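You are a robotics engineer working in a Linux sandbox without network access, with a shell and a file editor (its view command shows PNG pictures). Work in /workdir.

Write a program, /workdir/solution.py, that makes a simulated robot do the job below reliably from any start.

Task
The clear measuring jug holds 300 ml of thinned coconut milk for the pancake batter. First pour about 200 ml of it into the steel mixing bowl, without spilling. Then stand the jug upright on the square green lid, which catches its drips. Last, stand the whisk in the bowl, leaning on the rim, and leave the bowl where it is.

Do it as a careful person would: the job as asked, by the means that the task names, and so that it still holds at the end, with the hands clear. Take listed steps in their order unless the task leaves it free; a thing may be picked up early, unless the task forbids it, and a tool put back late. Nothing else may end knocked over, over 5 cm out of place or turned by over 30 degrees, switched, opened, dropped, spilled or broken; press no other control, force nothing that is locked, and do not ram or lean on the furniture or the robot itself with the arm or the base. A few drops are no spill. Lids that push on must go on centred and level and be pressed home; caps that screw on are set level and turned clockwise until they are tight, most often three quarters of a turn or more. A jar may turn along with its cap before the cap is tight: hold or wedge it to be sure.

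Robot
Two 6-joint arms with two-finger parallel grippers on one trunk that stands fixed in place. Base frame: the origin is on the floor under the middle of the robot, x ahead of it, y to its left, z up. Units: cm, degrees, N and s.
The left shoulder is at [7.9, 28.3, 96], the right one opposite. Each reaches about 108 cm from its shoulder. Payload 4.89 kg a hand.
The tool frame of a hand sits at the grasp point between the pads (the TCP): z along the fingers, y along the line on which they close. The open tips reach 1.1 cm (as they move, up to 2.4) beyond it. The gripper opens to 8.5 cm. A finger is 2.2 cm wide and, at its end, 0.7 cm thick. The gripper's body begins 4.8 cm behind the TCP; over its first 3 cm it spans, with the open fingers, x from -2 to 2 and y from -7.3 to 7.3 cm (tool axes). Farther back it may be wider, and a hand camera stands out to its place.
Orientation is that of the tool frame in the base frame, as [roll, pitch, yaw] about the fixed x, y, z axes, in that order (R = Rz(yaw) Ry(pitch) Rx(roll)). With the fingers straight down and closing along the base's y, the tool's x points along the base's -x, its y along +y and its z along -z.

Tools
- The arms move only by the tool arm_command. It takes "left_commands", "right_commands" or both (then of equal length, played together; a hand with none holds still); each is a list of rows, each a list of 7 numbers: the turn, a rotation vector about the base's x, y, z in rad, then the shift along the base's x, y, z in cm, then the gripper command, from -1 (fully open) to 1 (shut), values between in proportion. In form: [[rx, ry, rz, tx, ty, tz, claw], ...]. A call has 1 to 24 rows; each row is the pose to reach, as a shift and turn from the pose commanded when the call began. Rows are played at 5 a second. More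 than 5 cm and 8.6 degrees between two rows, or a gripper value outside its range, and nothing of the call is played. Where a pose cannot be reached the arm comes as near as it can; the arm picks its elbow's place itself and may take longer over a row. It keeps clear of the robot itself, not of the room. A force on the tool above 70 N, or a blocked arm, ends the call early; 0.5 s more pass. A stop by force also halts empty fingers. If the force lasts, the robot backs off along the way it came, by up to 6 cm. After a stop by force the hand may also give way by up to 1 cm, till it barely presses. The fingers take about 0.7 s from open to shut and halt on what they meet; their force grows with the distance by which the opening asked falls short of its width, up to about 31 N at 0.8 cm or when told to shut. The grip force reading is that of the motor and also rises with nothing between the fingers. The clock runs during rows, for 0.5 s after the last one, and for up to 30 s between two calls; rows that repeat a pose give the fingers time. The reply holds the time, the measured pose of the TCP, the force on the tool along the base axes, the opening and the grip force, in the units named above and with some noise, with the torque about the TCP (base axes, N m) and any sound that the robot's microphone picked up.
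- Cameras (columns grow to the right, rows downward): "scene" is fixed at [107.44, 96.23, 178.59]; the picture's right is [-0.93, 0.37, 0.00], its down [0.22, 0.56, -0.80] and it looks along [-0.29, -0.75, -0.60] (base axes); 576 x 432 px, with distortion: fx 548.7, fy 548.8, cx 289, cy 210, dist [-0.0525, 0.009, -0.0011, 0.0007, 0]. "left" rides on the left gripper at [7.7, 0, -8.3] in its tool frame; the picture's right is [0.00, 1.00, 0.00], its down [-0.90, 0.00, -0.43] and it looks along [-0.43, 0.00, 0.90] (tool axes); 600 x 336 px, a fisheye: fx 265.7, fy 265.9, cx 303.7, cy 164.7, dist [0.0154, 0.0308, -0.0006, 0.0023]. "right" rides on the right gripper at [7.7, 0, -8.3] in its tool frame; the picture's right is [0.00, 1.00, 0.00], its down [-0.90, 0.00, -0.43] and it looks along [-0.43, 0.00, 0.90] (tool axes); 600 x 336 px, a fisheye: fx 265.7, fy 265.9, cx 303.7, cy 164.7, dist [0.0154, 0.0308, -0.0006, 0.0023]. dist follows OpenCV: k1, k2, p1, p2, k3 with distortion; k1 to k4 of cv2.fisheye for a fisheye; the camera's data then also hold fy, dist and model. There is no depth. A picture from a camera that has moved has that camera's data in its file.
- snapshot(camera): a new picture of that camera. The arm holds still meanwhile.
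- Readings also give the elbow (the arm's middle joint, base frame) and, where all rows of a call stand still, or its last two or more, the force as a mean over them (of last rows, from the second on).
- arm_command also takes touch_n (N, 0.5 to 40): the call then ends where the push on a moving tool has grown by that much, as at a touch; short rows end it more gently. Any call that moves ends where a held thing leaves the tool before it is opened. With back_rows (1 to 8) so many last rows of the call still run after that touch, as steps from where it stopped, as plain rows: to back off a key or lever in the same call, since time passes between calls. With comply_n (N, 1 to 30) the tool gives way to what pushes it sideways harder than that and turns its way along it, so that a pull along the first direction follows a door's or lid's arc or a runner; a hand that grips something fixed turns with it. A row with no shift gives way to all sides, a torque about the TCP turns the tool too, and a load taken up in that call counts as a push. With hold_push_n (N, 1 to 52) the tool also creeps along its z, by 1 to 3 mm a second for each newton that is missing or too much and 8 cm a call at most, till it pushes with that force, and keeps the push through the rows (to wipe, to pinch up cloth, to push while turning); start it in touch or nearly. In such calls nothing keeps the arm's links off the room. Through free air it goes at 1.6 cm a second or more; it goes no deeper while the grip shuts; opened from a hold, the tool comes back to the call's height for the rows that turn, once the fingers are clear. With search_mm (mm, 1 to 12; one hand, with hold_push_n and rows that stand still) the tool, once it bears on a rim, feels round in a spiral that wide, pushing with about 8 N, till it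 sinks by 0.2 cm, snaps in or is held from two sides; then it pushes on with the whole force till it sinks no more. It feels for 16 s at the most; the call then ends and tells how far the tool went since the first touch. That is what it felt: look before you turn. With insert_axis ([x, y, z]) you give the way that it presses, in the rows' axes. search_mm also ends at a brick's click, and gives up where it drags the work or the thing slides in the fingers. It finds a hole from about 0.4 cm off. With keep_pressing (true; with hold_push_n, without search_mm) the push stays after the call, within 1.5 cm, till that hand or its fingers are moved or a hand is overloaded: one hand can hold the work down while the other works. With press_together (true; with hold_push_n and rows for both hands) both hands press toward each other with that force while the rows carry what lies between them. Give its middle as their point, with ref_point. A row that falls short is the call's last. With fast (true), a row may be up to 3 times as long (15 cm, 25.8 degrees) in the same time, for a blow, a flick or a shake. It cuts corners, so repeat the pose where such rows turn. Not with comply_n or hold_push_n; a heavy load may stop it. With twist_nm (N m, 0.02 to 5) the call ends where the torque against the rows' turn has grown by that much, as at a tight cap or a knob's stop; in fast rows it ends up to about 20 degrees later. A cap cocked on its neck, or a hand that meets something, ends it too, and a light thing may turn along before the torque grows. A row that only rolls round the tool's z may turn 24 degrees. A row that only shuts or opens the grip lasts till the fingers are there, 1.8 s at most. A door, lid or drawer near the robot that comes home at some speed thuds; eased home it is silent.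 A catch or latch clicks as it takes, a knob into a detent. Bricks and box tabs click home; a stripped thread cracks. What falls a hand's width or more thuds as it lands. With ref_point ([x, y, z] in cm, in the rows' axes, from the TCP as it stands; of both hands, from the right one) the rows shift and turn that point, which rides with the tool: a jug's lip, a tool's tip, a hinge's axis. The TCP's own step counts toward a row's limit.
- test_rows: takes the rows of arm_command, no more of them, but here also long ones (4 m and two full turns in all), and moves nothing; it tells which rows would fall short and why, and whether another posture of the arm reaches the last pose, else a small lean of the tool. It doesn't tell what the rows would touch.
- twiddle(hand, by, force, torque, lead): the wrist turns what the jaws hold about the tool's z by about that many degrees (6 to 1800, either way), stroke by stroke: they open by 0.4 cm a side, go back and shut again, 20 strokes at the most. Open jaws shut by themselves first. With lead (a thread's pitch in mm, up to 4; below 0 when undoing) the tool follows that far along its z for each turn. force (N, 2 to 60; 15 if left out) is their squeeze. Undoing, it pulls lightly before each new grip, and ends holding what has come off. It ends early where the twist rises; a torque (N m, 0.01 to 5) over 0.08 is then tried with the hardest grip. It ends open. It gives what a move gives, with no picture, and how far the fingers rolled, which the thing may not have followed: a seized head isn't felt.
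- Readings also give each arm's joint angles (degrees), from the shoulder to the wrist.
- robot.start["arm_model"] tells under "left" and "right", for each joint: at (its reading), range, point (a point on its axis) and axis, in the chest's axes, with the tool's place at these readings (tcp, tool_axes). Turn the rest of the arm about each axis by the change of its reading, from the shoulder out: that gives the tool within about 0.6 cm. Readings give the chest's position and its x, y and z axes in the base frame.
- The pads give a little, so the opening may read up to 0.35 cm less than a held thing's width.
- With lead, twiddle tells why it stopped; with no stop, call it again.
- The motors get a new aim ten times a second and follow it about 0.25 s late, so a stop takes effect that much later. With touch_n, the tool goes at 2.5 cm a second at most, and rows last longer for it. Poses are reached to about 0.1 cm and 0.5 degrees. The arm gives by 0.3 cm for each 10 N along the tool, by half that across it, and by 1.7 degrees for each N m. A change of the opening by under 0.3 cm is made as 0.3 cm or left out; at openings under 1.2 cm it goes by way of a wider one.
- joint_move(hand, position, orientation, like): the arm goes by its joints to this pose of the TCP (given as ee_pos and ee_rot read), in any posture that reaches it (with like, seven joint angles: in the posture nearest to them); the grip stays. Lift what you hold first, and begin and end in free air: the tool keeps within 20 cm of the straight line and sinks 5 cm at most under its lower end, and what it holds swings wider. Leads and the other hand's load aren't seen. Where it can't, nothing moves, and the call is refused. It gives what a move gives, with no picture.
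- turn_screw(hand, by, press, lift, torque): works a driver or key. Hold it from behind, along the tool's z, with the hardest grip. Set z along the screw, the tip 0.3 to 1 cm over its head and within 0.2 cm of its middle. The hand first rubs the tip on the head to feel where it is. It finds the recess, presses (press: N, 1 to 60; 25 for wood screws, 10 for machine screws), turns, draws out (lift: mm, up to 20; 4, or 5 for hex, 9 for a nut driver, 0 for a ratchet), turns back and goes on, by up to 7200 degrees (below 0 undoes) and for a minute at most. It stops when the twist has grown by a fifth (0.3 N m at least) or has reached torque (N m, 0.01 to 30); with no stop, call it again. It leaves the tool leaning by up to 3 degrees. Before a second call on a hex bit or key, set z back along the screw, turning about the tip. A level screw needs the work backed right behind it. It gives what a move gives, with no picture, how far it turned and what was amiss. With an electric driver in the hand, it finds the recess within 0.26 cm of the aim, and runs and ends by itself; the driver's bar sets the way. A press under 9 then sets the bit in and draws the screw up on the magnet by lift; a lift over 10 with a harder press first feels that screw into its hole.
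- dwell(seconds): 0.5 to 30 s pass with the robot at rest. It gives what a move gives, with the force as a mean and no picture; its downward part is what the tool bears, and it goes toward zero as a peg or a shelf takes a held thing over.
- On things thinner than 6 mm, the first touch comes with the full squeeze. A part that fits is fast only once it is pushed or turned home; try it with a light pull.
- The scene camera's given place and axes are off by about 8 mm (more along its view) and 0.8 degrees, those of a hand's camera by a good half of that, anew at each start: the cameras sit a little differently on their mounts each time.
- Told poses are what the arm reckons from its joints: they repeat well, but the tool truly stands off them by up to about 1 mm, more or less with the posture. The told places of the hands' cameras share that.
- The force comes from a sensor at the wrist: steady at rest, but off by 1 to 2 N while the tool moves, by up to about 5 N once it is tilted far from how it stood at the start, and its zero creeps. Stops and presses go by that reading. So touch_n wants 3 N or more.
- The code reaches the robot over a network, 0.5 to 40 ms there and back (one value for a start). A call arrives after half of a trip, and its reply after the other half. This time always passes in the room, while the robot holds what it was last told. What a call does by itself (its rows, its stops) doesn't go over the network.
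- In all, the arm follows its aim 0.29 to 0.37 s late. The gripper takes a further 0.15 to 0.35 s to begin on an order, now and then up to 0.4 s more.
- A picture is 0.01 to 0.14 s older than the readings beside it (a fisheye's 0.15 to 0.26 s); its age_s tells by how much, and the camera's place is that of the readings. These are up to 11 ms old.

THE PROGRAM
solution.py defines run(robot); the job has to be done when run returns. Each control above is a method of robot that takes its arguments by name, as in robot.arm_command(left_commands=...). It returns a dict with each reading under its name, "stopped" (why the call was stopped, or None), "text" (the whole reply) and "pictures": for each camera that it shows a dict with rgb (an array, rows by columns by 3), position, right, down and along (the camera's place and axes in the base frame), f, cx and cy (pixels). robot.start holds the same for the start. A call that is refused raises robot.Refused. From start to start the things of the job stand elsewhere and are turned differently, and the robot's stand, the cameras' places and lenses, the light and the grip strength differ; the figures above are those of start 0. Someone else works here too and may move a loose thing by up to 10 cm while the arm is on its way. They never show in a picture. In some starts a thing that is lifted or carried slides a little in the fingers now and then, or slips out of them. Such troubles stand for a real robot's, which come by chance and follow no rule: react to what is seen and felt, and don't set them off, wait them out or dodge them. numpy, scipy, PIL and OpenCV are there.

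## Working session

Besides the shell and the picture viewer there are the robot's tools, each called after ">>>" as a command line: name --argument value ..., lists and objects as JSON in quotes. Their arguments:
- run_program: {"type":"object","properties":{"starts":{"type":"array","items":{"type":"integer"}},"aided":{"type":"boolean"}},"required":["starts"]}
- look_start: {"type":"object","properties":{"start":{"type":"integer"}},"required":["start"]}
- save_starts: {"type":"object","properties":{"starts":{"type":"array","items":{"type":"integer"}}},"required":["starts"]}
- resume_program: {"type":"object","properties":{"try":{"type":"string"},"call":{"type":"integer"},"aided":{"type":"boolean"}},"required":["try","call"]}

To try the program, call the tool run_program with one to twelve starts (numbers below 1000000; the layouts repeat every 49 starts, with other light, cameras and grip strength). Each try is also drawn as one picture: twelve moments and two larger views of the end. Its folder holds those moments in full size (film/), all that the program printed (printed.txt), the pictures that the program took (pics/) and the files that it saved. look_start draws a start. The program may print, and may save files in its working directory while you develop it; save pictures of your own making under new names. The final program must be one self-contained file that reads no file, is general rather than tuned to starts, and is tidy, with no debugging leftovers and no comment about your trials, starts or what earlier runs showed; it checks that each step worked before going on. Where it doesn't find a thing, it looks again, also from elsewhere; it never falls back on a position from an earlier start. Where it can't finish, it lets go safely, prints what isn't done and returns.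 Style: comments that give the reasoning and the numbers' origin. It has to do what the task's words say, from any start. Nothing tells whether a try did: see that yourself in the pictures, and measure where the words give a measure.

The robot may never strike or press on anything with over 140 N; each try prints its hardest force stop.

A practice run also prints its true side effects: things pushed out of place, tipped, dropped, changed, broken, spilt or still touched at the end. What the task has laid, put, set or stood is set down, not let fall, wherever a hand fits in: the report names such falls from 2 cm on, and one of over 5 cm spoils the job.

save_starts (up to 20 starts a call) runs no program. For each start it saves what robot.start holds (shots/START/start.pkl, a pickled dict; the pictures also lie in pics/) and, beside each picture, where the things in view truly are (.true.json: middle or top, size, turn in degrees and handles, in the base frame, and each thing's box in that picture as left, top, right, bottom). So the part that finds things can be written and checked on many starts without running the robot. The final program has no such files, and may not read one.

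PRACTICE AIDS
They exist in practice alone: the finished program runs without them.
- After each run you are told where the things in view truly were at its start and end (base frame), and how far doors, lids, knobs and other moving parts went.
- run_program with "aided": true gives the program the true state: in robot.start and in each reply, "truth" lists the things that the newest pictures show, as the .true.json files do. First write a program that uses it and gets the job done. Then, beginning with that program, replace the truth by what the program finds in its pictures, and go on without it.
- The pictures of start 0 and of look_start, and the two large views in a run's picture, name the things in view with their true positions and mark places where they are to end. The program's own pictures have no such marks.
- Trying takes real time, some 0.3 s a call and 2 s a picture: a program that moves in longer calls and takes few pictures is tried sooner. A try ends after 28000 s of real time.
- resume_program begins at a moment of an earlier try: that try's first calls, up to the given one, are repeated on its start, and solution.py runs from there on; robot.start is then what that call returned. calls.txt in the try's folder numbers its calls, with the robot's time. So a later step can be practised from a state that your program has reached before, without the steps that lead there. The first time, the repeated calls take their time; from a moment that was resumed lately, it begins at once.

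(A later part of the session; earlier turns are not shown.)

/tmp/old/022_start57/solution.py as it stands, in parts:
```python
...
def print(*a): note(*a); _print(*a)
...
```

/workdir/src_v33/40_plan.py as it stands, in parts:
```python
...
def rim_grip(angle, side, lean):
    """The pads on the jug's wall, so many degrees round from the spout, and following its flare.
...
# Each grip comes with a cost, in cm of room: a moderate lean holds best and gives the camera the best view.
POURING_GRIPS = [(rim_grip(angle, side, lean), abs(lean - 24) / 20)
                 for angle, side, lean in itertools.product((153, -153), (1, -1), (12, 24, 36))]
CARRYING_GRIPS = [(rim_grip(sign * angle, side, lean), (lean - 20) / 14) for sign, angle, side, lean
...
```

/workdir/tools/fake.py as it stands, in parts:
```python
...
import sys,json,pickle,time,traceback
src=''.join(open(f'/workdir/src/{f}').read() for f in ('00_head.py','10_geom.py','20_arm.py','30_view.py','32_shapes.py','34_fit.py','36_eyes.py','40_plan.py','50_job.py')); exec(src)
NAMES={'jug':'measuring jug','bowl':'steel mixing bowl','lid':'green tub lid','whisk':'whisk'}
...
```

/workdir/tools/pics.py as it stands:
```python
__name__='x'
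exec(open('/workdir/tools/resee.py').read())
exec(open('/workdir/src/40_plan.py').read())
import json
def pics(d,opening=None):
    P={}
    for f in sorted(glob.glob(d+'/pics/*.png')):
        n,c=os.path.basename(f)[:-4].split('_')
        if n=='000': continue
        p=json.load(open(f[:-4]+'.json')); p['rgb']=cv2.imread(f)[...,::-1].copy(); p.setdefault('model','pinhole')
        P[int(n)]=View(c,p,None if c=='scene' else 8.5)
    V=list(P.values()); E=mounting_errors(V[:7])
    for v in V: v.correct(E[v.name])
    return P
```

```bash
cd /workdir && cp -r src src_v34 && cp solution.py solution_v34.py && mkdir -p /tmp/va /tmp/vb && cp src/* /tmp/va/ && cp src/* /tmp/vb/ && sed -i 's/(1, -1), (12, 24, 36))\]/(1, -1), (12, 24, 29))]/' /tmp/vb/40_plan.py && sed 's#/workdir/src/#/tmp/va/#' tools/fake.py > /tmp/fa.py && sed 's#/workdir/src/#/tmp/vb/#' tools/fake.py > /tmp/fb.py && (OMP_NUM_THREADS=1 timeout 550 python /tmp/fa.py > /tmp/fa.txt 2>&1 & OMP_NUM_THREADS=1 timeout 550 python /tmp/fb.py > /tmp/fb.txt 2>&1; wait); cat /tmp/fa.txt; echo; cat /tmp/fb.txt
```

```text
 0 182s 116 room 2.6 edge -10 cpu 4.0 | jug lean20 R 5.6 q6 -155 ->q6 -127 5cm -26 | jug lean24 L 3.9 q6 155 ->q6 148 26cm -15 | whisk lean-10 L 4.3 q6 105 ->q6 3 44cm -93
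 1 149s 93 room 1.6 edge 0 cpu 2.0 | jug lean36 L 4.0 q6 87 ->q6 -167 32cm 76 | whisk lean-40 L 3.6 q6 115 ->q6 3 36cm -67
 2 180s 115 room 2.5 edge -1 cpu 4.2 | jug lean20 R 4.7 q6 -124 ->q6 23 16cm -154 | jug lean24 L 4.9 q6 -145 ->q6 -158 27cm -30 | whisk lean10 L 4.5 q6 -78 ->q6 -84 29cm 20
 3 142s 92 room 1.5 edge 0 cpu 1.8 | jug lean24 L 3.0 q6 85 ->q6 -159 22cm 100 | whisk lean-10 L 5.1 q6 -90 ->q6 -50 36cm 45
 4 140s 91 room 3.6 edge -2 cpu 1.7 | jug lean24 L 4.4 q6 96 ->q6 117 39cm -6 | whisk lean10 L 4.5 q6 -87 ->q6 -80 32cm 37
 5 159s 98 room 1.2 edge -15 cpu 1.7 | jug lean36 L 2.5 q6 -131 ->q6 -161 32cm -46 | whisk lean10 L 3.7 q6 -108 ->q6 -83 29cm 57
 6 166s 108 room 1.7 edge -2 cpu 3.5 | jug lean20 L 5.5 q6 155 ->q6 53 5cm -89 | jug lean24 L 4.1 q6 160 ->q6 102 59cm -90 | whisk lean10 L 6.0 q6 -25 ->q6 -27 51cm 38
 7 138s 90 room 1.7 edge 0 cpu 2.0 | jug lean36 L 5.6 q6 135 ->q6 149 52cm -18 | whisk lean10 L 2.7 q6 125 ->q6 64 49cm -44
 8 158s 97 room 1.3 edge -10 cpu 1.8 | jug lean36 L 3.0 q6 -111 ->q6 162 32cm -102 | whisk lean40 L 6.0 q6 145 ->q6 151 56cm 42
 9 143s 92 room 1.6 edge -0 cpu 1.9 | jug lean36 L 2.7 q6 -127 ->q6 -152 40cm -50 | whisk lean10 L 4.5 q6 -47 ->q6 -47 43cm 27
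10 142s 92 room 1.3 edge 0 cpu 1.8 | jug lean24 L 1.4 q6 -168 ->q6 -162 20cm -6 | whisk lean10 L 6.6 q6 -59 ->q6 -56 29cm 33
11 181s 116 room 1.0 edge -3 cpu 3.8 | jug lean20 R 4.5 q6 115 ->q6 135 10cm -14 | jug lean36 L 3.7 q6 -154 ->q6 -156 21cm -15 | whisk lean-10 L 1.0 q6 -83 ->q6 -15 34cm 74
12 185s 116 room 0.6 edge 0 cpu 4.0 | jug lean20 R 5.6 q6 155 ->q6 57 0cm 86 | jug lean36 L 0.6 q6 125 ->q6 132 36cm -15 | whisk lean10 L 5.0 q6 85 ->q6 79 44cm 8
13 177s 115 room 1.3 edge 0 cpu 3.4 | jug lean20 R 4.4 q6 28 ->q6 102 5cm -63 | jug lean24 L 2.5 q6 -160 ->q6 -162 21cm -15 | whisk lean10 L 2.4 q6 -86 ->q6 -74 26cm 26
14 184s 117 room 3.8 edge -3 cpu 3.7 | jug lean20 R 6.0 q6 154 ->q6 22 16cm 126 | jug lean24 L 5.4 q6 82 ->q6 116 20cm 15 | whisk lean10 L 4.5 q6 -140 ->q6 -131 19cm 38
15 166s 109 room 1.8 edge -3 cpu 3.6 | jug lean20 L 3.9 q6 154 ->q6 102 10cm -44 | jug lean24 L 3.5 q6 -146 ->q6 -147 44cm -30 | whisk lean10 L 4.5 q6 -138 ->q6 -80 41cm 95
16 141s 92 room 1.4 edge -2 cpu 1.9 | jug lean24 L 1.4 q6 168 ->q6 127 46cm -66 | whisk lean-10 L 4.5 q6 2 ->q6 84 39cm 114
17 143s 92 room 1.9 edge -2 cpu 2.1 | jug lean12 L 2.5 q6 -135 ->q6 -124 28cm -6 | whisk lean-10 L 7.7 q6 1 ->q6 6 31cm 33
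18 153s 95 room 1.3 edge 0 cpu 1.9 | jug lean36 L 4.7 q6 -120 ->q6 163 33cm -94 | whisk lean-10 L 6.1 q6 116 ->q6 41 51cm -45
19 138s 90 room 2.0 edge -2 cpu 2.0 | jug lean12 L 2.5 q6 82 ->q6 138 36cm 26 | whisk lean-10 L 6.1 q6 -63 ->q6 -69 28cm 7
20 140s 90 room 3.1 edge -2 cpu 2.0 | jug lean36 L 6.6 q6 122 ->q6 146 28cm 6 | whisk lean10 L 4.5 q6 104 ->q6 77 42cm -17
21 160s 97 room 0.9 edge -3 cpu 2.0 | jug lean36 L 4.7 q6 -154 ->q6 163 28cm -60 | whisk lean40 L 3.7 q6 70 ->q6 150 39cm 74
22 180s 114 room 3.3 edge -3 cpu 3.9 | jug lean20 R 5.9 q6 -154 ->q6 -99 5cm -46 | jug lean36 L 4.2 q6 -155 ->q6 -153 26cm -15 | whisk lean-10 L 3.3 q6 -51 ->q6 -25 39cm 39
23 157s 97 room 2.5 edge -4 cpu 2.0 | jug lean36 L 3.6 q6 -151 ->q6 147 44cm -88 | whisk lean-10 L 4.7 q6 -59 ->q6 -42 44cm 33
24 142s 91 room 1.2 edge 0 cpu 2.0 | jug lean24 L 2.7 q6 60 ->q6 -167 37cm 96 | whisk lean-10 L 6.5 q6 -107 ->q6 -86 47cm 59
25 137s 91 room 1.8 edge -1 cpu 2.2 | jug lean24 L 5.5 q6 82 ->q6 112 24cm 9 | whisk lean10 L 5.1 q6 124 ->q6 121 44cm 14
26 154s 96 room 1.6 edge 0 cpu 1.9 | jug lean36 L 4.9 q6 -144 ->q6 -162 35cm -40 | whisk lean10 L 8.6 q6 104 ->q6 110 52cm 29
27 186s 118 room 1.2 edge -3 cpu 4.1 | jug lean20 R 6.1 q6 153 ->q6 57 16cm 94 | jug lean36 L 3.1 q6 -154 ->q6 -164 32cm -30 | whisk lean-40 L 2.2 q6 107 ->q6 2 30cm -64
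28 144s 93 room 2.5 edge -1 cpu 2.1 | jug lean24 L 3.1 q6 -163 ->q6 -78 29cm 56 | whisk lean10 L 6.6 q6 -65 ->q6 -60 35cm 42
29 143s 91 room 1.9 edge -12 cpu 1.9 | jug lean36 L 3.7 q6 156 ->q6 125 25cm -40 | whisk lean10 L 4.3 q6 -60 ->q6 -66 31cm 18
30 182s 114 room 1.5 edge 0 cpu 4.2 | jug lean20 R 4.0 q6 14 ->q6 101 0cm -80 | jug lean24 L 2.9 q6 157 ->q6 125 27cm -45 | whisk lean10 L 3.0 q6 67 ->q6 63 51cm 13
31 169s 109 room 1.9 edge -3 cpu 3.2 | jug lean34 L 3.6 q6 145 ->q6 82 10cm -48 | jug lean24 L 2.0 q6 -160 ->q6 -146 44cm -15 | whisk lean-10 L 8.1 q6 -24 ->q6 -24 35cm 16
32 160s 97 room 2.6 edge -1 cpu 1.8 | jug lean36 L 3.1 q6 -163 ->q6 145 23cm -64 | whisk lean-10 L 5.3 q6 -79 ->q6 -63 50cm 48
33 139s 91 room 3.3 edge -2 cpu 1.9 | jug lean36 L 7.6 q6 118 ->q6 153 36cm 8 | whisk lean10 L 3.7 q6 -47 ->q6 -48 29cm 26
34 134s 90 room 4.8 edge 0 cpu 1.9 | jug lean24 L 8.0 q6 85 ->q6 104 32cm -6 | whisk lean10 L 5.1 q6 94 ->q6 97 29cm 5
35 177s 113 room 1.7 edge -3 cpu 3.4 | jug lean20 L 2.4 q6 144 ->q6 89 5cm -48 | jug lean36 L 3.2 q6 -161 ->q6 -160 26cm -15 | whisk lean52 L 4.8 q6 50 ->q6 141 25cm 69
36 192s 119 room 1.7 edge -17 cpu 3.8 | jug lean20 R 4.4 q6 143 ->q6 97 16cm 52 | jug lean36 L 2.5 q6 -161 ->q6 140 28cm -75 | whisk lean-10 L 6.3 q6 -50 ->q6 -42 32cm 23
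37 136s 89 room 2.0 edge -2 cpu 2.0 | jug lean24 L 2.6 q6 92 ->q6 126 21cm 18 | whisk lean-10 L 6.7 q6 20 ->q6 15 47cm 22
38 181s 114 room 0.7 edge -10 cpu 3.5 | jug lean20 L 4.3 q6 -156 ->q6 -135 0cm 20 | jug lean36 L 2.9 q6 151 ->q6 162 43cm -15 | whisk lean-10 L 0.7 q6 -60 ->q6 -18 36cm 59
39 137s 90 room 1.6 edge -0 cpu 2.1 | jug lean24 L 5.7 q6 125 ->q6 129 26cm -12 | whisk lean10 L 2.6 q6 -45 ->q6 -55 36cm 16
40 138s 90 room 1.9 edge -2 cpu 2.1 | jug lean24 L 2.6 q6 137 ->q6 144 23cm -8 | whisk lean10 L 2.9 q6 126 ->q6 58 39cm -54
41 148s 94 room 2.3 edge -8 cpu 2.0 | jug lean24 L 3.2 q6 -123 ->q6 121 60cm -146 | whisk lean10 L 4.5 q6 -63 ->q6 -69 40cm 31
42 179s 115 room 3.2 edge -1 cpu 4.1 | jug lean20 R 6.2 q6 122 ->q6 146 0cm -24 | jug lean36 L 4.8 q6 -142 ->q6 -157 25cm -30 | whisk lean-10 L 6.5 q6 -92 ->q6 -68 36cm 47
43 189s 115 room 0.0 edge -11 cpu 3.7 | jug lean48 L 2.0 q6 -164 ->q6 -134 5cm 32 | jug lean36 L 1.8 q6 121 ->q6 115 44cm -30 | whisk lean-40 L 0.2 q6 114 ->q6 -3 33cm -83
44 138s 90 room 4.2 edge 0 cpu 2.2 | jug lean24 L 7.9 q6 123 ->q6 150 30cm 6 | whisk lean10 L 8.6 q6 79 ->q6 73 30cm -9
45 139s 91 room 1.6 edge -2 cpu 1.9 | jug lean24 L 4.9 q6 96 ->q6 122 33cm 2 | whisk lean10 L 2.2 q6 -94 ->q6 -71 34cm 50
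46 182s 115 room 1.8 edge 0 cpu 4.4 | jug lean20 R 8.6 q6 134 ->q6 23 0cm 98 | jug lean36 R 1.8 q6 -115 ->q6 -160 37cm 15 | whisk lean10 L 6.8 q6 -87 ->q6 -84 29cm 37
47 139s 90 room 1.8 edge -2 cpu 1.9 | jug lean36 L 2.1 q6 166 ->q6 143 40cm -46 | whisk lean10 L 2.8 q6 104 ->q6 53 38cm -43
48 138s 90 room 3.3 edge -2 cpu 2.1 | jug lean24 L 4.0 q6 127 ->q6 110 44cm -44 | whisk lean10 L 4.5 q6 -41 ->q6 -46 41cm 17

 0 182s 116 room 2.6 edge -10 cpu 3.7 | jug lean20 R 5.6 q6 -155 ->q6 -127 5cm -26 | jug lean24 L 3.9 q6 155 ->q6 148 26cm -15 | whisk lean-10 L 4.3 q6 105 ->q6 3 44cm -93
 1 150s 93 room 2.6 edge -7 cpu 1.9 | jug lean29 L 2.6 q6 89 ->q6 96 32cm -14 | whisk lean-40 L 3.6 q6 115 ->q6 3 36cm -67
 2 180s 115 room 2.5 edge -1 cpu 4.1 | jug lean20 R 4.7 q6 -124 ->q6 23 16cm -154 | jug lean24 L 4.9 q6 -145 ->q6 -158 27cm -30 | whisk lean10 L 4.5 q6 -78 ->q6 -84 29cm 20
 3 143s 92 room 1.6 edge -3 cpu 1.9 | jug lean29 L 3.2 q6 83 ->q6 -160 22cm 100 | whisk lean-10 L 5.1 q6 -90 ->q6 -50 36cm 45
 4 140s 91 room 3.6 edge -2 cpu 1.8 | jug lean24 L 4.4 q6 96 ->q6 117 39cm -6 | whisk lean10 L 4.5 q6 -87 ->q6 -80 32cm 37
 5 185s 117 room 0.8 edge -3 cpu 3.4 | jug lean20 R 4.8 q6 154 ->q6 68 5cm 74 | jug lean29 L 0.8 q6 125 ->q6 142 27cm 0 | whisk lean10 L 3.7 q6 -108 ->q6 -83 29cm 57
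 6 166s 108 room 1.7 edge -2 cpu 3.6 | jug lean20 L 5.5 q6 155 ->q6 53 5cm -89 | jug lean24 L 4.1 q6 160 ->q6 102 59cm -90 | whisk lean10 L 6.0 q6 -25 ->q6 -27 51cm 38
 7 139s 90 room 1.0 edge 0 cpu 1.9 | jug lean29 L 4.2 q6 134 ->q6 148 52cm -18 | whisk lean10 L 2.7 q6 125 ->q6 64 49cm -44
 8 171s 103 room 1.4 edge -7 cpu 1.9 | jug lean24 L 2.1 q6 -112 ->q6 -138 32cm -42 | whisk lean40 L 6.0 q6 145 ->q6 151 56cm 42
 9 143s 92 room 1.4 edge -0 cpu 1.8 | jug lean29 L 1.4 q6 -126 ->q6 -150 40cm -50 | whisk lean10 L 4.5 q6 -47 ->q6 -47 43cm 27
10 142s 92 room 1.3 edge 0 cpu 1.9 | jug lean24 L 1.4 q6 -168 ->q6 -162 20cm -6 | whisk lean10 L 6.6 q6 -59 ->q6 -56 29cm 33
11 177s 114 room 1.0 edge -3 cpu 3.8 | jug lean20 R 8.4 q6 51 ->q6 25 10cm 32 | jug lean29 L 3.4 q6 -162 ->q6 -164 21cm -15 | whisk lean-10 L 1.0 q6 -83 ->q6 -15 34cm 74
12 191s 119 room 2.4 edge 0 cpu 5.8 | jug lean29 L 2.4 q6 164 ->q6 156 5cm -4 | jug lean20 R 5.2 q6 156 ->q6 156 40cm -30 | whisk lean10 L 5.0 q6 85 ->q6 79 44cm 8
13 177s 115 room 2.0 edge 0 cpu 4.0 | jug lean20 R 4.4 q6 28 ->q6 100 5cm -63 | jug lean29 L 3.8 q6 -160 ->q6 -163 19cm -15 | whisk lean10 L 2.4 q6 -86 ->q6 -74 26cm 26
14 184s 117 room 3.8 edge -3 cpu 3.7 | jug lean20 R 6.0 q6 154 ->q6 22 16cm 126 | jug lean24 L 5.4 q6 82 ->q6 116 20cm 15 | whisk lean10 L 4.5 q6 -140 ->q6 -131 19cm 38
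15 166s 109 room 1.8 edge -3 cpu 3.2 | jug lean20 L 3.9 q6 154 ->q6 102 10cm -44 | jug lean24 L 3.5 q6 -146 ->q6 -147 44cm -30 | whisk lean10 L 4.5 q6 -138 ->q6 -80 41cm 95
16 141s 92 room 1.4 edge -2 cpu 1.9 | jug lean24 L 1.4 q6 168 ->q6 127 46cm -66 | whisk lean-10 L 4.5 q6 2 ->q6 84 39cm 114
17 143s 92 room 1.9 edge -2 cpu 2.0 | jug lean12 L 2.5 q6 -135 ->q6 -124 28cm -6 | whisk lean-10 L 7.7 q6 1 ->q6 6 31cm 33
18 148s 94 room 2.6 edge -1 cpu 2.0 | jug lean29 L 3.0 q6 42 ->q6 117 33cm 42 | whisk lean-10 L 6.1 q6 116 ->q6 41 51cm -45
19 138s 90 room 2.0 edge -2 cpu 1.8 | jug lean12 L 2.5 q6 82 ->q6 138 36cm 26 | whisk lean-10 L 6.1 q6 -63 ->q6 -69 28cm 7
20 154s 95 room 3.1 edge -2 cpu 1.8 | jug lean29 L 4.9 q6 122 ->q6 -152 28cm 66 | whisk lean10 L 4.5 q6 104 ->q6 77 42cm -17
21 174s 103 room 2.4 edge -7 cpu 1.8 | jug lean29 L 2.9 q6 -153 ->q6 -153 28cm -16 | whisk lean40 L 3.7 q6 70 ->q6 150 39cm 74
22 178s 114 room 2.4 edge -3 cpu 3.6 | jug lean20 R 5.9 q6 -154 ->q6 -108 16cm -32 | jug lean24 L 4.1 q6 -144 ->q6 -151 36cm -30 | whisk lean-10 L 3.3 q6 -51 ->q6 -25 39cm 39
23 158s 97 room 1.8 edge -3 cpu 1.9 | jug lean29 L 3.0 q6 -150 ->q6 161 44cm -73 | whisk lean-10 L 4.7 q6 -59 ->q6 -42 44cm 33
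24 143s 91 room 1.6 edge 0 cpu 1.8 | jug lean29 L 3.3 q6 57 ->q6 -167 37cm 96 | whisk lean-10 L 6.5 q6 -107 ->q6 -86 47cm 59
25 137s 91 room 1.8 edge -1 cpu 1.8 | jug lean24 L 5.5 q6 82 ->q6 112 24cm 9 | whisk lean10 L 5.1 q6 124 ->q6 121 44cm 14
26 154s 96 room 1.9 edge 0 cpu 1.8 | jug lean29 L 3.9 q6 -142 ->q6 -160 35cm -40 | whisk lean10 L 8.6 q6 104 ->q6 110 52cm 29
27 187s 116 room 1.4 edge -11 cpu 3.7 | jug lean20 R 6.1 q6 153 ->q6 6 16cm 138 | jug lean29 L 2.6 q6 125 ->q6 155 20cm 15 | whisk lean-40 L 2.2 q6 107 ->q6 2 30cm -64
28 144s 93 room 2.5 edge -1 cpu 1.7 | jug lean24 L 3.1 q6 -163 ->q6 -78 29cm 56 | whisk lean10 L 6.6 q6 -65 ->q6 -60 35cm 42
29 144s 92 room 1.5 edge -11 cpu 2.0 | jug lean29 L 1.5 q6 155 ->q6 140 25cm -26 | whisk lean10 L 4.3 q6 -60 ->q6 -66 31cm 18
30 182s 114 room 1.4 edge 0 cpu 4.1 | jug lean20 R 4.0 q6 14 ->q6 101 0cm -80 | jug lean29 L 3.4 q6 156 ->q6 125 27cm -45 | whisk lean10 L 3.0 q6 67 ->q6 63 51cm 13
31 169s 109 room 3.6 edge -3 cpu 3.4 | jug lean34 L 3.6 q6 145 ->q6 82 10cm -48 | jug lean29 L 3.6 q6 -161 ->q6 -147 44cm -15 | whisk lean-10 L 8.1 q6 -24 ->q6 -24 35cm 16
32 160s 97 room 1.4 edge -1 cpu 1.8 | jug lean29 L 1.4 q6 -163 ->q6 143 23cm -64 | whisk lean-10 L 5.3 q6 -79 ->q6 -63 50cm 48
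33 140s 91 room 2.7 edge -2 cpu 1.9 | jug lean29 L 7.7 q6 118 ->q6 152 36cm 8 | whisk lean10 L 3.7 q6 -47 ->q6 -48 29cm 26
34 134s 90 room 4.8 edge 0 cpu 1.8 | jug lean24 L 8.0 q6 85 ->q6 104 32cm -6 | whisk lean10 L 5.1 q6 94 ->q6 97 29cm 5
35 178s 113 room 2.2 edge -10 cpu 3.6 | jug lean20 L 2.9 q6 -149 ->q6 -104 5cm 42 | jug lean29 L 4.2 q6 157 ->q6 158 29cm -15 | whisk lean52 L 4.8 q6 50 ->q6 141 25cm 69
36 191s 119 room 0.6 edge -13 cpu 3.5 | jug lean20 R 4.4 q6 143 ->q6 158 16cm -8 | jug lean29 L 0.6 q6 -166 ->q6 133 28cm -75 | whisk lean-10 L 6.3 q6 -50 ->q6 -42 32cm 23
37 136s 89 room 2.0 edge -2 cpu 1.7 | jug lean24 L 2.6 q6 92 ->q6 126 21cm 18 | whisk lean-10 L 6.7 q6 20 ->q6 15 47cm 22
38 186s 117 room 0.7 edge -10 cpu 3.2 | jug lean20 R 6.3 q6 -119 ->q6 -157 0cm 34 | jug lean29 L 2.1 q6 165 ->q6 161 43cm -30 | whisk lean-10 L 0.7 q6 -60 ->q6 -18 36cm 59
39 137s 90 room 1.6 edge -0 cpu 2.0 | jug lean24 L 5.7 q6 125 ->q6 129 26cm -12 | whisk lean10 L 2.6 q6 -45 ->q6 -55 36cm 16
40 138s 90 room 1.9 edge -2 cpu 2.2 | jug lean29 L 4.3 q6 137 ->q6 145 23cm -8 | whisk lean10 L 2.9 q6 126 ->q6 58 39cm -54
41 148s 94 room 2.3 edge -8 cpu 1.9 | jug lean29 L 4.7 q6 -123 ->q6 121 60cm -146 | whisk lean10 L 4.5 q6 -63 ->q6 -69 40cm 31
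42 175s 114 room 2.9 edge -1 cpu 4.3 | jug lean20 R 5.1 q6 37 ->q6 79 0cm -38 | jug lean29 L 4.9 q6 -156 ->q6 -155 25cm -15 | whisk lean-10 L 6.5 q6 -92 ->q6 -68 36cm 47
43 178s 111 room 0.0 edge 0 cpu 3.2 | jug lean48 L 2.3 q6 152 ->q6 65 16cm -58 | jug lean29 L 2.1 q6 -88 ->q6 169 44cm -120 | whisk lean-40 L 0.2 q6 114 ->q6 -3 33cm -83
44 138s 90 room 4.2 edge 0 cpu 1.7 | jug lean24 L 7.9 q6 123 ->q6 150 30cm 6 | whisk lean10 L 8.6 q6 79 ->q6 73 30cm -9
45 139s 91 room 1.6 edge -2 cpu 2.0 | jug lean24 L 4.9 q6 96 ->q6 122 33cm 2 | whisk lean10 L 2.2 q6 -94 ->q6 -71 34cm 50
46 210s 135 room 3.3 edge 0 cpu 8.2 | jug lean20 R 4.5 q6 -45 ->q6 -51 5cm 8 | jug lean24 L 4.1 q6 -160 ->q6 -160 0cm 0 | jug lean20 R 6.0 q6 -109 ->q6 -109 38cm -30 | whisk lean10 L 6.8 q6 -87 ->q6 -84 29cm 37
47 181s 116 room 1.8 edge 0 cpu 5.4 | jug lean24 L 1.9 q6 166 ->q6 116 0cm -46 | jug lean20 R 9.4 q6 97 ->q6 98 40cm -30 | whisk lean10 L 2.8 q6 104 ->q6 53 38cm -43
48 138s 90 room 3.3 edge -2 cpu 1.9 | jug lean24 L 4.0 q6 127 ->q6 110 44cm -44 | whisk lean10 L 4.5 q6 -41 ->q6 -46 41cm 17
```

```bash
cd /workdir && python - <<'E'
p='/workdir/src/40_plan.py'; s=open(p).read()
old='''POURING_GRIPS = [(rim_grip(angle, side, lean), abs(lean - 24) / 20)
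                 for angle, side, lean in itertools.product((153, -153), (1, -1), (12, 24, 36))]'''
new='''# Past 29 degrees the pads sit shallower on the wall, so the full jug is only held so where reach demands it.
POURING_GRIPS = [(rim_grip(angle, side, lean), abs(lean - 24) / 20 + 3 * (lean > 29))
                 for angle, side, lean in itertools.product((153, -153), (1, -1), (12, 24, 29, 36))]'''
assert old in s; open(p,'w').write(s.replace(old,new))
E
(OMP_NUM_THREADS=1 timeout 560 python tools/fake.py > /tmp/fc.txt 2>&1 & OMP_NUM_THREADS=1 timeout 560 python tools/fake.py 1 4 > /tmp/fd.txt 2>&1; wait); cut -c1-190 /tmp/fc.txt; echo; grep -c lean36 /tmp/fc.txt /tmp/fd.txt; grep '!!!' /tmp/fd.txt; wc -l /tmp/fd.txt; cat tools/slides.py
```

```text
 0 182s 116 room 2.6 edge -10 cpu 4.4 | jug lean20 R 5.6 q6 -155 ->q6 -127 5cm -26 | jug lean24 L 3.9 q6 155 ->q6 148 26cm -15 | whisk lean-10 L 4.3 q6 105 ->q6 3 44cm -93
 1 150s 93 room 2.6 edge -7 cpu 2.2 | jug lean29 L 2.6 q6 89 ->q6 96 32cm -14 | whisk lean-40 L 3.6 q6 115 ->q6 3 36cm -67
 2 180s 115 room 2.5 edge -1 cpu 4.6 | jug lean20 R 4.7 q6 -124 ->q6 23 16cm -154 | jug lean24 L 4.9 q6 -145 ->q6 -158 27cm -30 | whisk lean10 L 4.5 q6 -78 ->q6 -84 29cm 20
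 3 143s 92 room 1.6 edge -3 cpu 2.0 | jug lean29 L 3.2 q6 83 ->q6 -160 22cm 100 | whisk lean-10 L 5.1 q6 -90 ->q6 -50 36cm 45
 4 140s 91 room 3.6 edge -2 cpu 2.0 | jug lean24 L 4.4 q6 96 ->q6 117 39cm -6 | whisk lean10 L 4.5 q6 -87 ->q6 -80 32cm 37
 5 185s 117 room 0.8 edge -3 cpu 3.8 | jug lean20 R 4.8 q6 154 ->q6 68 5cm 74 | jug lean29 L 0.8 q6 125 ->q6 142 27cm 0 | whisk lean10 L 3.7 q6 -108 ->q6 -83 29cm 57
 6 166s 108 room 1.7 edge -2 cpu 4.1 | jug lean20 L 5.5 q6 155 ->q6 53 5cm -89 | jug lean24 L 4.1 q6 160 ->q6 102 59cm -90 | whisk lean10 L 6.0 q6 -25 ->q6 -27 51cm 38
 7 139s 90 room 1.0 edge 0 cpu 2.0 | jug lean29 L 4.2 q6 134 ->q6 148 52cm -18 | whisk lean10 L 2.7 q6 125 ->q6 64 49cm -44
 8 171s 103 room 1.4 edge -7 cpu 2.3 | jug lean24 L 2.1 q6 -112 ->q6 -138 32cm -42 | whisk lean40 L 6.0 q6 145 ->q6 151 56cm 42
 9 143s 92 room 1.4 edge -0 cpu 2.2 | jug lean29 L 1.4 q6 -126 ->q6 -150 40cm -50 | whisk lean10 L 4.5 q6 -47 ->q6 -47 43cm 27
10 142s 92 room 1.3 edge 0 cpu 2.2 | jug lean24 L 1.4 q6 -168 ->q6 -162 20cm -6 | whisk lean10 L 6.6 q6 -59 ->q6 -56 29cm 33
11 177s 114 room 1.0 edge -3 cpu 4.3 | jug lean20 R 8.4 q6 51 ->q6 25 10cm 32 | jug lean29 L 3.4 q6 -162 ->q6 -164 21cm -15 | whisk lean-10 L 1.0 q6 -83 ->q6 -15 34cm 74
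12 185s 116 room 0.6 edge 0 cpu 4.6 | jug lean20 R 5.6 q6 155 ->q6 57 0cm 86 | jug lean36 L 0.6 q6 125 ->q6 132 36cm -15 | whisk lean10 L 5.0 q6 85 ->q6 79 44cm 8
13 177s 115 room 2.0 edge 0 cpu 4.0 | jug lean20 R 4.4 q6 28 ->q6 100 5cm -63 | jug lean29 L 3.8 q6 -160 ->q6 -163 19cm -15 | whisk lean10 L 2.4 q6 -86 ->q6 -74 26cm 26
14 184s 117 room 3.8 edge -3 cpu 4.4 | jug lean20 R 6.0 q6 154 ->q6 22 16cm 126 | jug lean24 L 5.4 q6 82 ->q6 116 20cm 15 | whisk lean10 L 4.5 q6 -140 ->q6 -131 19cm 38
15 166s 109 room 1.8 edge -3 cpu 3.9 | jug lean20 L 3.9 q6 154 ->q6 102 10cm -44 | jug lean24 L 3.5 q6 -146 ->q6 -147 44cm -30 | whisk lean10 L 4.5 q6 -138 ->q6 -80 41cm 95
16 141s 92 room 1.4 edge -2 cpu 2.1 | jug lean24 L 1.4 q6 168 ->q6 127 46cm -66 | whisk lean-10 L 4.5 q6 2 ->q6 84 39cm 114
17 143s 92 room 1.9 edge -2 cpu 2.0 | jug lean12 L 2.5 q6 -135 ->q6 -124 28cm -6 | whisk lean-10 L 7.7 q6 1 ->q6 6 31cm 33
18 148s 94 room 2.6 edge -1 cpu 2.2 | jug lean29 L 3.0 q6 42 ->q6 117 33cm 42 | whisk lean-10 L 6.1 q6 116 ->q6 41 51cm -45
19 138s 90 room 2.0 edge -2 cpu 2.1 | jug lean12 L 2.5 q6 82 ->q6 138 36cm 26 | whisk lean-10 L 6.1 q6 -63 ->q6 -69 28cm 7
20 154s 95 room 3.1 edge -2 cpu 2.1 | jug lean29 L 4.9 q6 122 ->q6 -152 28cm 66 | whisk lean10 L 4.5 q6 104 ->q6 77 42cm -17
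21 174s 103 room 2.4 edge -7 cpu 2.2 | jug lean29 L 2.9 q6 -153 ->q6 -153 28cm -16 | whisk lean40 L 3.7 q6 70 ->q6 150 39cm 74
22 178s 114 room 2.4 edge -3 cpu 4.2 | jug lean20 R 5.9 q6 -154 ->q6 -108 16cm -32 | jug lean24 L 4.1 q6 -144 ->q6 -151 36cm -30 | whisk lean-10 L 3.3 q6 -51 ->q6 -25 39cm 39
23 158s 97 room 1.8 edge -3 cpu 2.1 | jug lean29 L 3.0 q6 -150 ->q6 161 44cm -73 | whisk lean-10 L 4.7 q6 -59 ->q6 -42 44cm 33
24 143s 91 room 1.6 edge 0 cpu 2.0 | jug lean29 L 3.3 q6 57 ->q6 -167 37cm 96 | whisk lean-10 L 6.5 q6 -107 ->q6 -86 47cm 59
25 137s 91 room 1.8 edge -1 cpu 1.9 | jug lean24 L 5.5 q6 82 ->q6 112 24cm 9 | whisk lean10 L 5.1 q6 124 ->q6 121 44cm 14
26 154s 96 room 1.9 edge 0 cpu 1.9 | jug lean29 L 3.9 q6 -142 ->q6 -160 35cm -40 | whisk lean10 L 8.6 q6 104 ->q6 110 52cm 29
27 187s 116 room 1.4 edge -11 cpu 4.5 | jug lean20 R 6.1 q6 153 ->q6 6 16cm 138 | jug lean29 L 2.6 q6 125 ->q6 155 20cm 15 | whisk lean-40 L 2.2 q6 107 ->q6 2 30cm -64
28 144s 93 room 2.5 edge -1 cpu 2.0 | jug lean24 L 3.1 q6 -163 ->q6 -78 29cm 56 | whisk lean10 L 6.6 q6 -65 ->q6 -60 35cm 42
29 144s 92 room 1.5 edge -11 cpu 2.0 | jug lean29 L 1.5 q6 155 ->q6 140 25cm -26 | whisk lean10 L 4.3 q6 -60 ->q6 -66 31cm 18
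30 182s 114 room 1.4 edge 0 cpu 4.7 | jug lean20 R 4.0 q6 14 ->q6 101 0cm -80 | jug lean29 L 3.4 q6 156 ->q6 125 27cm -45 | whisk lean10 L 3.0 q6 67 ->q6 63 51cm 13
31 169s 109 room 3.6 edge -3 cpu 3.8 | jug lean34 L 3.6 q6 145 ->q6 82 10cm -48 | jug lean29 L 3.6 q6 -161 ->q6 -147 44cm -15 | whisk lean-10 L 8.1 q6 -24 ->q6 -24 35cm 16
32 160s 97 room 1.4 edge -1 cpu 2.1 | jug lean29 L 1.4 q6 -163 ->q6 143 23cm -64 | whisk lean-10 L 5.3 q6 -79 ->q6 -63 50cm 48
33 140s 91 room 2.7 edge -2 cpu 2.2 | jug lean29 L 7.7 q6 118 ->q6 152 36cm 8 | whisk lean10 L 3.7 q6 -47 ->q6 -48 29cm 26
34 134s 90 room 4.8 edge 0 cpu 2.1 | jug lean24 L 8.0 q6 85 ->q6 104 32cm -6 | whisk lean10 L 5.1 q6 94 ->q6 97 29cm 5
35 178s 113 room 2.2 edge -10 cpu 4.0 | jug lean20 L 2.9 q6 -149 ->q6 -104 5cm 42 | jug lean29 L 4.2 q6 157 ->q6 158 29cm -15 | whisk lean52 L 4.8 q6 50 ->q6 141 25cm 69
36 191s 119 room 0.6 edge -13 cpu 4.3 | jug lean20 R 4.4 q6 143 ->q6 158 16cm -8 | jug lean29 L 0.6 q6 -166 ->q6 133 28cm -75 | whisk lean-10 L 6.3 q6 -50 ->q6 -42 32cm 23
37 136s 89 room 2.0 edge -2 cpu 2.0 | jug lean24 L 2.6 q6 92 ->q6 126 21cm 18 | whisk lean-10 L 6.7 q6 20 ->q6 15 47cm 22
38 186s 117 room 0.7 edge -10 cpu 3.3 | jug lean20 R 6.3 q6 -119 ->q6 -157 0cm 34 | jug lean29 L 2.1 q6 165 ->q6 161 43cm -30 | whisk lean-10 L 0.7 q6 -60 ->q6 -18 36cm 59
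39 137s 90 room 1.6 edge -0 cpu 2.0 | jug lean24 L 5.7 q6 125 ->q6 129 26cm -12 | whisk lean10 L 2.6 q6 -45 ->q6 -55 36cm 16
40 138s 90 room 1.9 edge -2 cpu 2.0 | jug lean29 L 4.3 q6 137 ->q6 145 23cm -8 | whisk lean10 L 2.9 q6 126 ->q6 58 39cm -54
41 148s 94 room 2.3 edge -8 cpu 2.0 | jug lean29 L 4.7 q6 -123 ->q6 121 60cm -146 | whisk lean10 L 4.5 q6 -63 ->q6 -69 40cm 31
42 175s 114 room 2.9 edge -1 cpu 4.5 | jug lean20 R 5.1 q6 37 ->q6 79 0cm -38 | jug lean29 L 4.9 q6 -156 ->q6 -155 25cm -15 | whisk lean-10 L 6.5 q6 -92 ->q6 -68 36cm 47
43 178s 111 room 0.0 edge 0 cpu 4.0 | jug lean48 L 2.3 q6 152 ->q6 65 16cm -58 | jug lean29 L 2.1 q6 -88 ->q6 169 44cm -120 | whisk lean-40 L 0.2 q6 114 ->q6 -3 33cm -83
44 138s 90 room 4.2 edge 0 cpu 2.0 | jug lean24 L 7.9 q6 123 ->q6 150 30cm 6 | whisk lean10 L 8.6 q6 79 ->q6 73 30cm -9
45 139s 91 room 1.6 edge -2 cpu 2.0 | jug lean24 L 4.9 q6 96 ->q6 122 33cm 2 | whisk lean10 L 2.2 q6 -94 ->q6 -71 34cm 50
46 184s 117 room 0.2 edge 0 cpu 4.4 | jug lean20 R 8.6 q6 134 ->q6 23 0cm 98 | jug lean29 R 0.5 q6 -115 ->q6 -159 37cm 15 | whisk lean10 L 6.8 q6 -87 ->q6 -84 29cm 37
47 175s 112 room 0.5 edge -13 cpu 4.2 | jug lean20 L 4.4 q6 153 ->q6 135 5cm -16 | jug lean29 L 0.5 q6 -155 ->q6 136 40cm -90 | whisk lean10 L 2.8 q6 104 ->q6 53 38cm -43
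48 138s 90 room 3.3 edge -2 cpu 2.0 | jug lean24 L 4.0 q6 127 ->q6 110 44cm -44 | whisk lean10 L 4.5 q6 -41 ->q6 -46 41cm 17

/tmp/fc.txt:1
/tmp/fd.txt:1
22 151s 95 room 2.8 edge -11 cpu 3.7 | jug lean20 R 5.1 q6 -121 ->q6 -151 10cm 29 | jug lean29 L 4.8 q6 151 ->q6 152 26cm -15 !!! neither arm can take the whisk to the bowl ['stand_whisk']
38 152s 95 room 1.2 edge -16 cpu 3.5 | jug lean20 L 5.8 q6 -155 ->q6 -135 0cm 18 | jug lean29 L 1.4 q6 149 ->q6 -153 44cm 30 !!! neither arm can take the whisk to the bowl ['stand_whisk']
45 /tmp/fd.txt
"""how the jug sat in the fingers at every look, from a clean run's pictures"""
exec(open('/workdir/tools/pics.py').read())
import re,gc
GR=[g for g,_ in POURING_GRIPS]+[g for g,_ in CARRYING_GRIPS]
for d in sys.argv[1:]:
    P=None; gc.collect(); P=pics(d); N=sorted(P); C=[l.split() for l in open(d+'/calls.txt')]; t=[float(c[1]) for c in C]; s=''.join(c[3][0] for c in C); snap=np.cumsum([x=='s' for x in s])-1
    E=Eyes(None); o=''; grip=None; milk=300
    for m in re.finditer('dds(?!s)',s):
        i=m.end()-1; v=P[N[snap[i]]]; v.opening=.5; tool=tool_of(v)
        first=s[m.start()-3:m.start()]=='aaa' and 3.4<t[m.start()-3]-t[m.start()-4]<4.9 and tool[2,3]<97
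        if first:
            # the grip as planned: the jug stands upright 4 cm under it
            c=[g for g in GR if tilt_of(tool@np.linalg.inv(g))<2]
            c=[(fit('jug',[v],G,milk_level(G,milk),SEEING['held jug'][0],np.linalg.inv(G)@tool),g) for g in c[:1] for G in [tool@np.linalg.inv(g)@shift(0,0,-z) for z in (0,1.5)]]
            if not c: o+=' ??'; continue
            f,g0=max(c,key=lambda x:x[0].score); o+=f' | {t[i]:.0f}s lean {np.degrees(np.arcsin(g0[2,0])):.0f}:'
            grip=np.linalg.inv(f.place)@tool
            D=np.linalg.inv(tool)@f.place@g0; r=Rotation.from_matrix(D[:3,:3]).as_rotvec(degrees=True)
            o+=f' {f.score:.2f} slid {grip[2,3]-g0[2,3]:.1f} rx {r[0]:.0f} ry {r[1]:.0f} {milk_volume(f.place,f.level):.0f}ml'
        v.slopes.cache_clear()
    print(d[5:],o,flush=True)
```

```bash
cd /workdir && cat src/*.py > solution.py && python -c "import ast;ast.parse(open('solution.py').read())" && md5sum solution.py && python -c "print([s%49 for s in (97530,811302,811305,129389,756097,205217)])"
```

```text
d55a31a15f7fede2218c6169a748f76e  solution.py
[20, 9, 12, 29, 27, 5]
```

>>> run_program --starts '[97530,811302,811305,129389,756097,205217]'

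```text
start 97530: the program ran to its end; ended at 219 s after 141 calls; force stops 0; side effects: none; picture: runs/037_start97530/film.png
truly, at the start (base frame, cm): measuring jug middle [85.0, -13.3, 86.3], turned 158.0 degrees; steel mixing bowl middle [88.4, 43.7, 85.7], turned 114.0 degrees; green tub lid middle [60.2, -25.9, 80.5], turned -153.0 degrees; whisk middle [62.6, 18.3, 82.7], turned -73.0 degrees; mixing bowl top [88.4, 43.7, 80.4], turned 114.0 degrees
truly, at the end (base frame, cm): measuring jug middle [59.9, -26.2, 87.0], turned -136.0 degrees; steel mixing bowl middle [88.4, 43.7, 85.7], turned 114.0 degrees; green tub lid middle [60.3, -25.9, 80.5], turned -153.0 degrees; whisk middle [88.6, 49.6, 90.0], turned -90.0 degrees; mixing bowl top [88.4, 43.7, 80.4], turned 114.0 degrees
truly, parts that move: kitchen scale tare button slides from 0 (shut) to 2 (open) mm: -0 at the start, -0 to -0 on the way, -0 at the end; cooker oven dial turns from 0 (shut) to 260 (open) degrees: 0 at the start, 0 to 0 on the way, 0 at the end
Done, with 193 ml poured.

start 811302: the program ran to its end; ended at 343 s after 214 calls; force stops 0; side effects: none; picture: runs/037_start811302/film.png
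truly, at the start (base frame, cm): measuring jug middle [83.8, 3.1, 86.3], turned -87.0 degrees; steel mixing bowl middle [89.2, 36.9, 85.7], turned -123.0 degrees; green tub lid middle [56.1, -25.0, 80.5], turned -91.0 degrees; whisk middle [54.1, 16.1, 82.7], turned 108.0 degrees; mixing bowl top [89.2, 36.9, 80.4], turned -123.0 degrees
truly, at the end (base frame, cm): measuring jug middle [55.6, -25.7, 87.0], turned -135.0 degrees; steel mixing bowl middle [89.2, 36.9, 85.7], turned -123.0 degrees; green tub lid middle [56.1, -25.0, 80.5], turned -91.0 degrees; whisk middle [93.2, 32.9, 90.1], turned 136.0 degrees; mixing bowl top [89.2, 36.9, 80.4], turned -123.0 degrees
Trouble: the left arm stopped: stopped in row 4 (left hand): the held thing left the tool; the commanded pose is now the measured one.
Trouble: the left arm stopped: stopped in row 5 (left hand): the held thing left the tool; the commanded pose is now the measured one.
Done, with 197 ml poured.

start 811305: the program ran to its end; ended at 332 s after 198 calls; force stops 0; side effects: none; picture: runs/037_start811305/film.png
truly, at the start (base frame, cm): measuring jug middle [88.4, -9.4, 86.3], turned 78.0 degrees; steel mixing bowl middle [84.2, 41.0, 85.7], turned 65.0 degrees; green tub lid middle [70.1, -41.3, 80.5], turned -118.0 degrees; whisk middle [59.3, 12.3, 82.7], turned -98.0 degrees; mixing bowl top [84.2, 41.0, 80.4], turned 65.0 degrees
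truly, at the end (base frame, cm): measuring jug middle [69.3, -40.9, 87.0], turned 146.0 degrees; steel mixing bowl middle [84.2, 41.0, 85.7], turned 65.0 degrees; green tub lid middle [70.0, -41.2, 80.5], turned -118.0 degrees; whisk middle [84.7, 46.7, 90.1], turned -92.0 degrees; mixing bowl top [84.2, 41.0, 80.4], turned 65.0 degrees
truly, parts that move: kitchen scale tare button slides from 0 (shut) to 2 (open) mm: -0 at the start, -0 to -0 on the way, -0 at the end
Done, with 198 ml poured.

start 129389: the program ran to its end; ended at 229 s after 149 calls; force stops 0; side effects: none; picture: runs/037_start129389/film.png
truly, at the start (base frame, cm): measuring jug middle [88.2, -9.1, 86.3], turned 69.0 degrees; steel mixing bowl middle [89.9, 41.1, 85.7], turned 98.0 degrees; green tub lid middle [64.9, -20.4, 80.5], turned -41.0 degrees; whisk middle [66.5, 20.6, 82.7], turned 102.0 degrees; mixing bowl top [89.9, 41.1, 80.4], turned 98.0 degrees
truly, at the end (base frame, cm): measuring jug middle [65.2, -20.1, 87.0], turned 43.0 degrees; steel mixing bowl middle [89.9, 41.1, 85.7], turned 98.0 degrees; green tub lid middle [64.9, -20.5, 80.5], turned -41.0 degrees; whisk middle [92.5, 36.1, 90.1], turned 117.0 degrees; mixing bowl top [89.9, 41.1, 80.4], turned 98.0 degrees
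truly, parts that move: kitchen scale tare button slides from 0 (shut) to 2 (open) mm: -0 at the start, -0 to -0 on the way, -0 at the end
Done, with 199 ml poured.

start 756097: the program ran to its end; ended at 346 s after 209 calls; force stops 0; side effects: none; picture: runs/037_start756097/film.png
truly, at the start (base frame, cm): measuring jug middle [92.0, -16.5, 86.3], turned -155.0 degrees; steel mixing bowl middle [100.4, 24.6, 85.7], turned 28.0 degrees; green tub lid middle [66.6, -30.2, 80.5], turned -70.0 degrees; whisk middle [67.9, 7.5, 82.7], turned 64.0 degrees; mixing bowl top [100.4, 24.6, 80.4], turned 28.0 degrees
truly, at the end (base frame, cm): measuring jug middle [67.3, -30.3, 87.0], turned -2.0 degrees; steel mixing bowl middle [100.4, 24.6, 85.7], turned 28.0 degrees; green tub lid middle [66.6, -30.2, 80.5], turned -70.0 degrees; whisk middle [94.8, 24.7, 90.2], turned -1.0 degrees; mixing bowl top [100.4, 24.6, 80.4], turned 28.0 degrees
truly, parts that move: kitchen scale tare button slides from 0 (shut) to 2 (open) mm: -0 at the start, -0 to -0 on the way, -0 at the end
Done, with 200 ml poured.

start 205217: the program ran to its end; ended at 437 s after 264 calls; force stops 0; side effects: none; picture: runs/037_start205217/film.png
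truly, at the start (base frame, cm): measuring jug middle [94.1, -5.6, 86.3], turned 90.0 degrees; steel mixing bowl middle [87.5, 19.5, 85.7], turned -82.0 degrees; green tub lid middle [76.4, -33.2, 80.5], turned 88.0 degrees; whisk middle [68.2, -10.2, 82.7], turned 33.0 degrees; mixing bowl top [87.5, 19.5, 80.4], turned -82.0 degrees; square tub middle [89.5, -44.5, 84.1], turned -82.0 degrees
truly, at the end (base frame, cm): measuring jug middle [75.9, -32.8, 87.0], turned 146.0 degrees; steel mixing bowl middle [87.5, 19.5, 85.7], turned -82.0 degrees; green tub lid middle [76.4, -33.2, 80.5], turned 88.0 degrees; whisk middle [87.4, 13.6, 90.1], turned 90.0 degrees; mixing bowl top [87.5, 19.5, 80.4], turned -82.0 degrees
truly, parts that move: kitchen scale tare button slides from 0 (shut) to 2 (open) mm: -0 at the start, -0 to -0 on the way, -0 at the end
Trouble: the whisk slipped out of the fingers.
Trouble: the left arm stopped: stopped in row 1 (left hand): the held thing left the tool; the commanded pose is now the measured one.
Done, with 193 ml poured.
```

```bash
cd /workdir && md5sum solution.py && ls runs | grep '^03[7-9]' && OMP_NUM_THREADS=2 timeout 560 python tools/slides.py runs/037_*
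```

```text
d55a31a15f7fede2218c6169a748f76e  solution.py
037_start129389
037_start205217
037_start756097
037_start811302
037_start811305
037_start97530
037_start129389  | 72s lean 29: 0.72 slid -0.1 rx 2 ry 1 296ml
037_start205217  | 84s lean 20: 0.56 slid 0.4 rx -2 ry 0 291ml | 136s lean 29: 0.44 slid 0.3 rx 0 ry 1 303ml ?? | 289s lean 20: 0.37 slid 2.6 rx 1 ry -2 295ml
037_start756097  | 84s lean 20: 0.43 slid -0.2 rx -0 ry 2 311ml | 96s lean 20: 0.33 slid -0.3 rx 2 ry -0 305ml | 137s lean 29: 0.64 slid 0.0 rx 0 ry 0 295ml
037_start811302  | 76s lean 29: 0.45 slid 0.1 rx 1 ry -0 295ml
037_start811305  | 85s lean 20: 0.36 slid 1.1 rx 2 ry 1 299ml | 138s lean 36: 0.43 slid 0.2 rx 1 ry 2 297ml
037_start97530  | 71s lean 29: 0.42 slid 0.3 rx 1 ry 1 304ml
```

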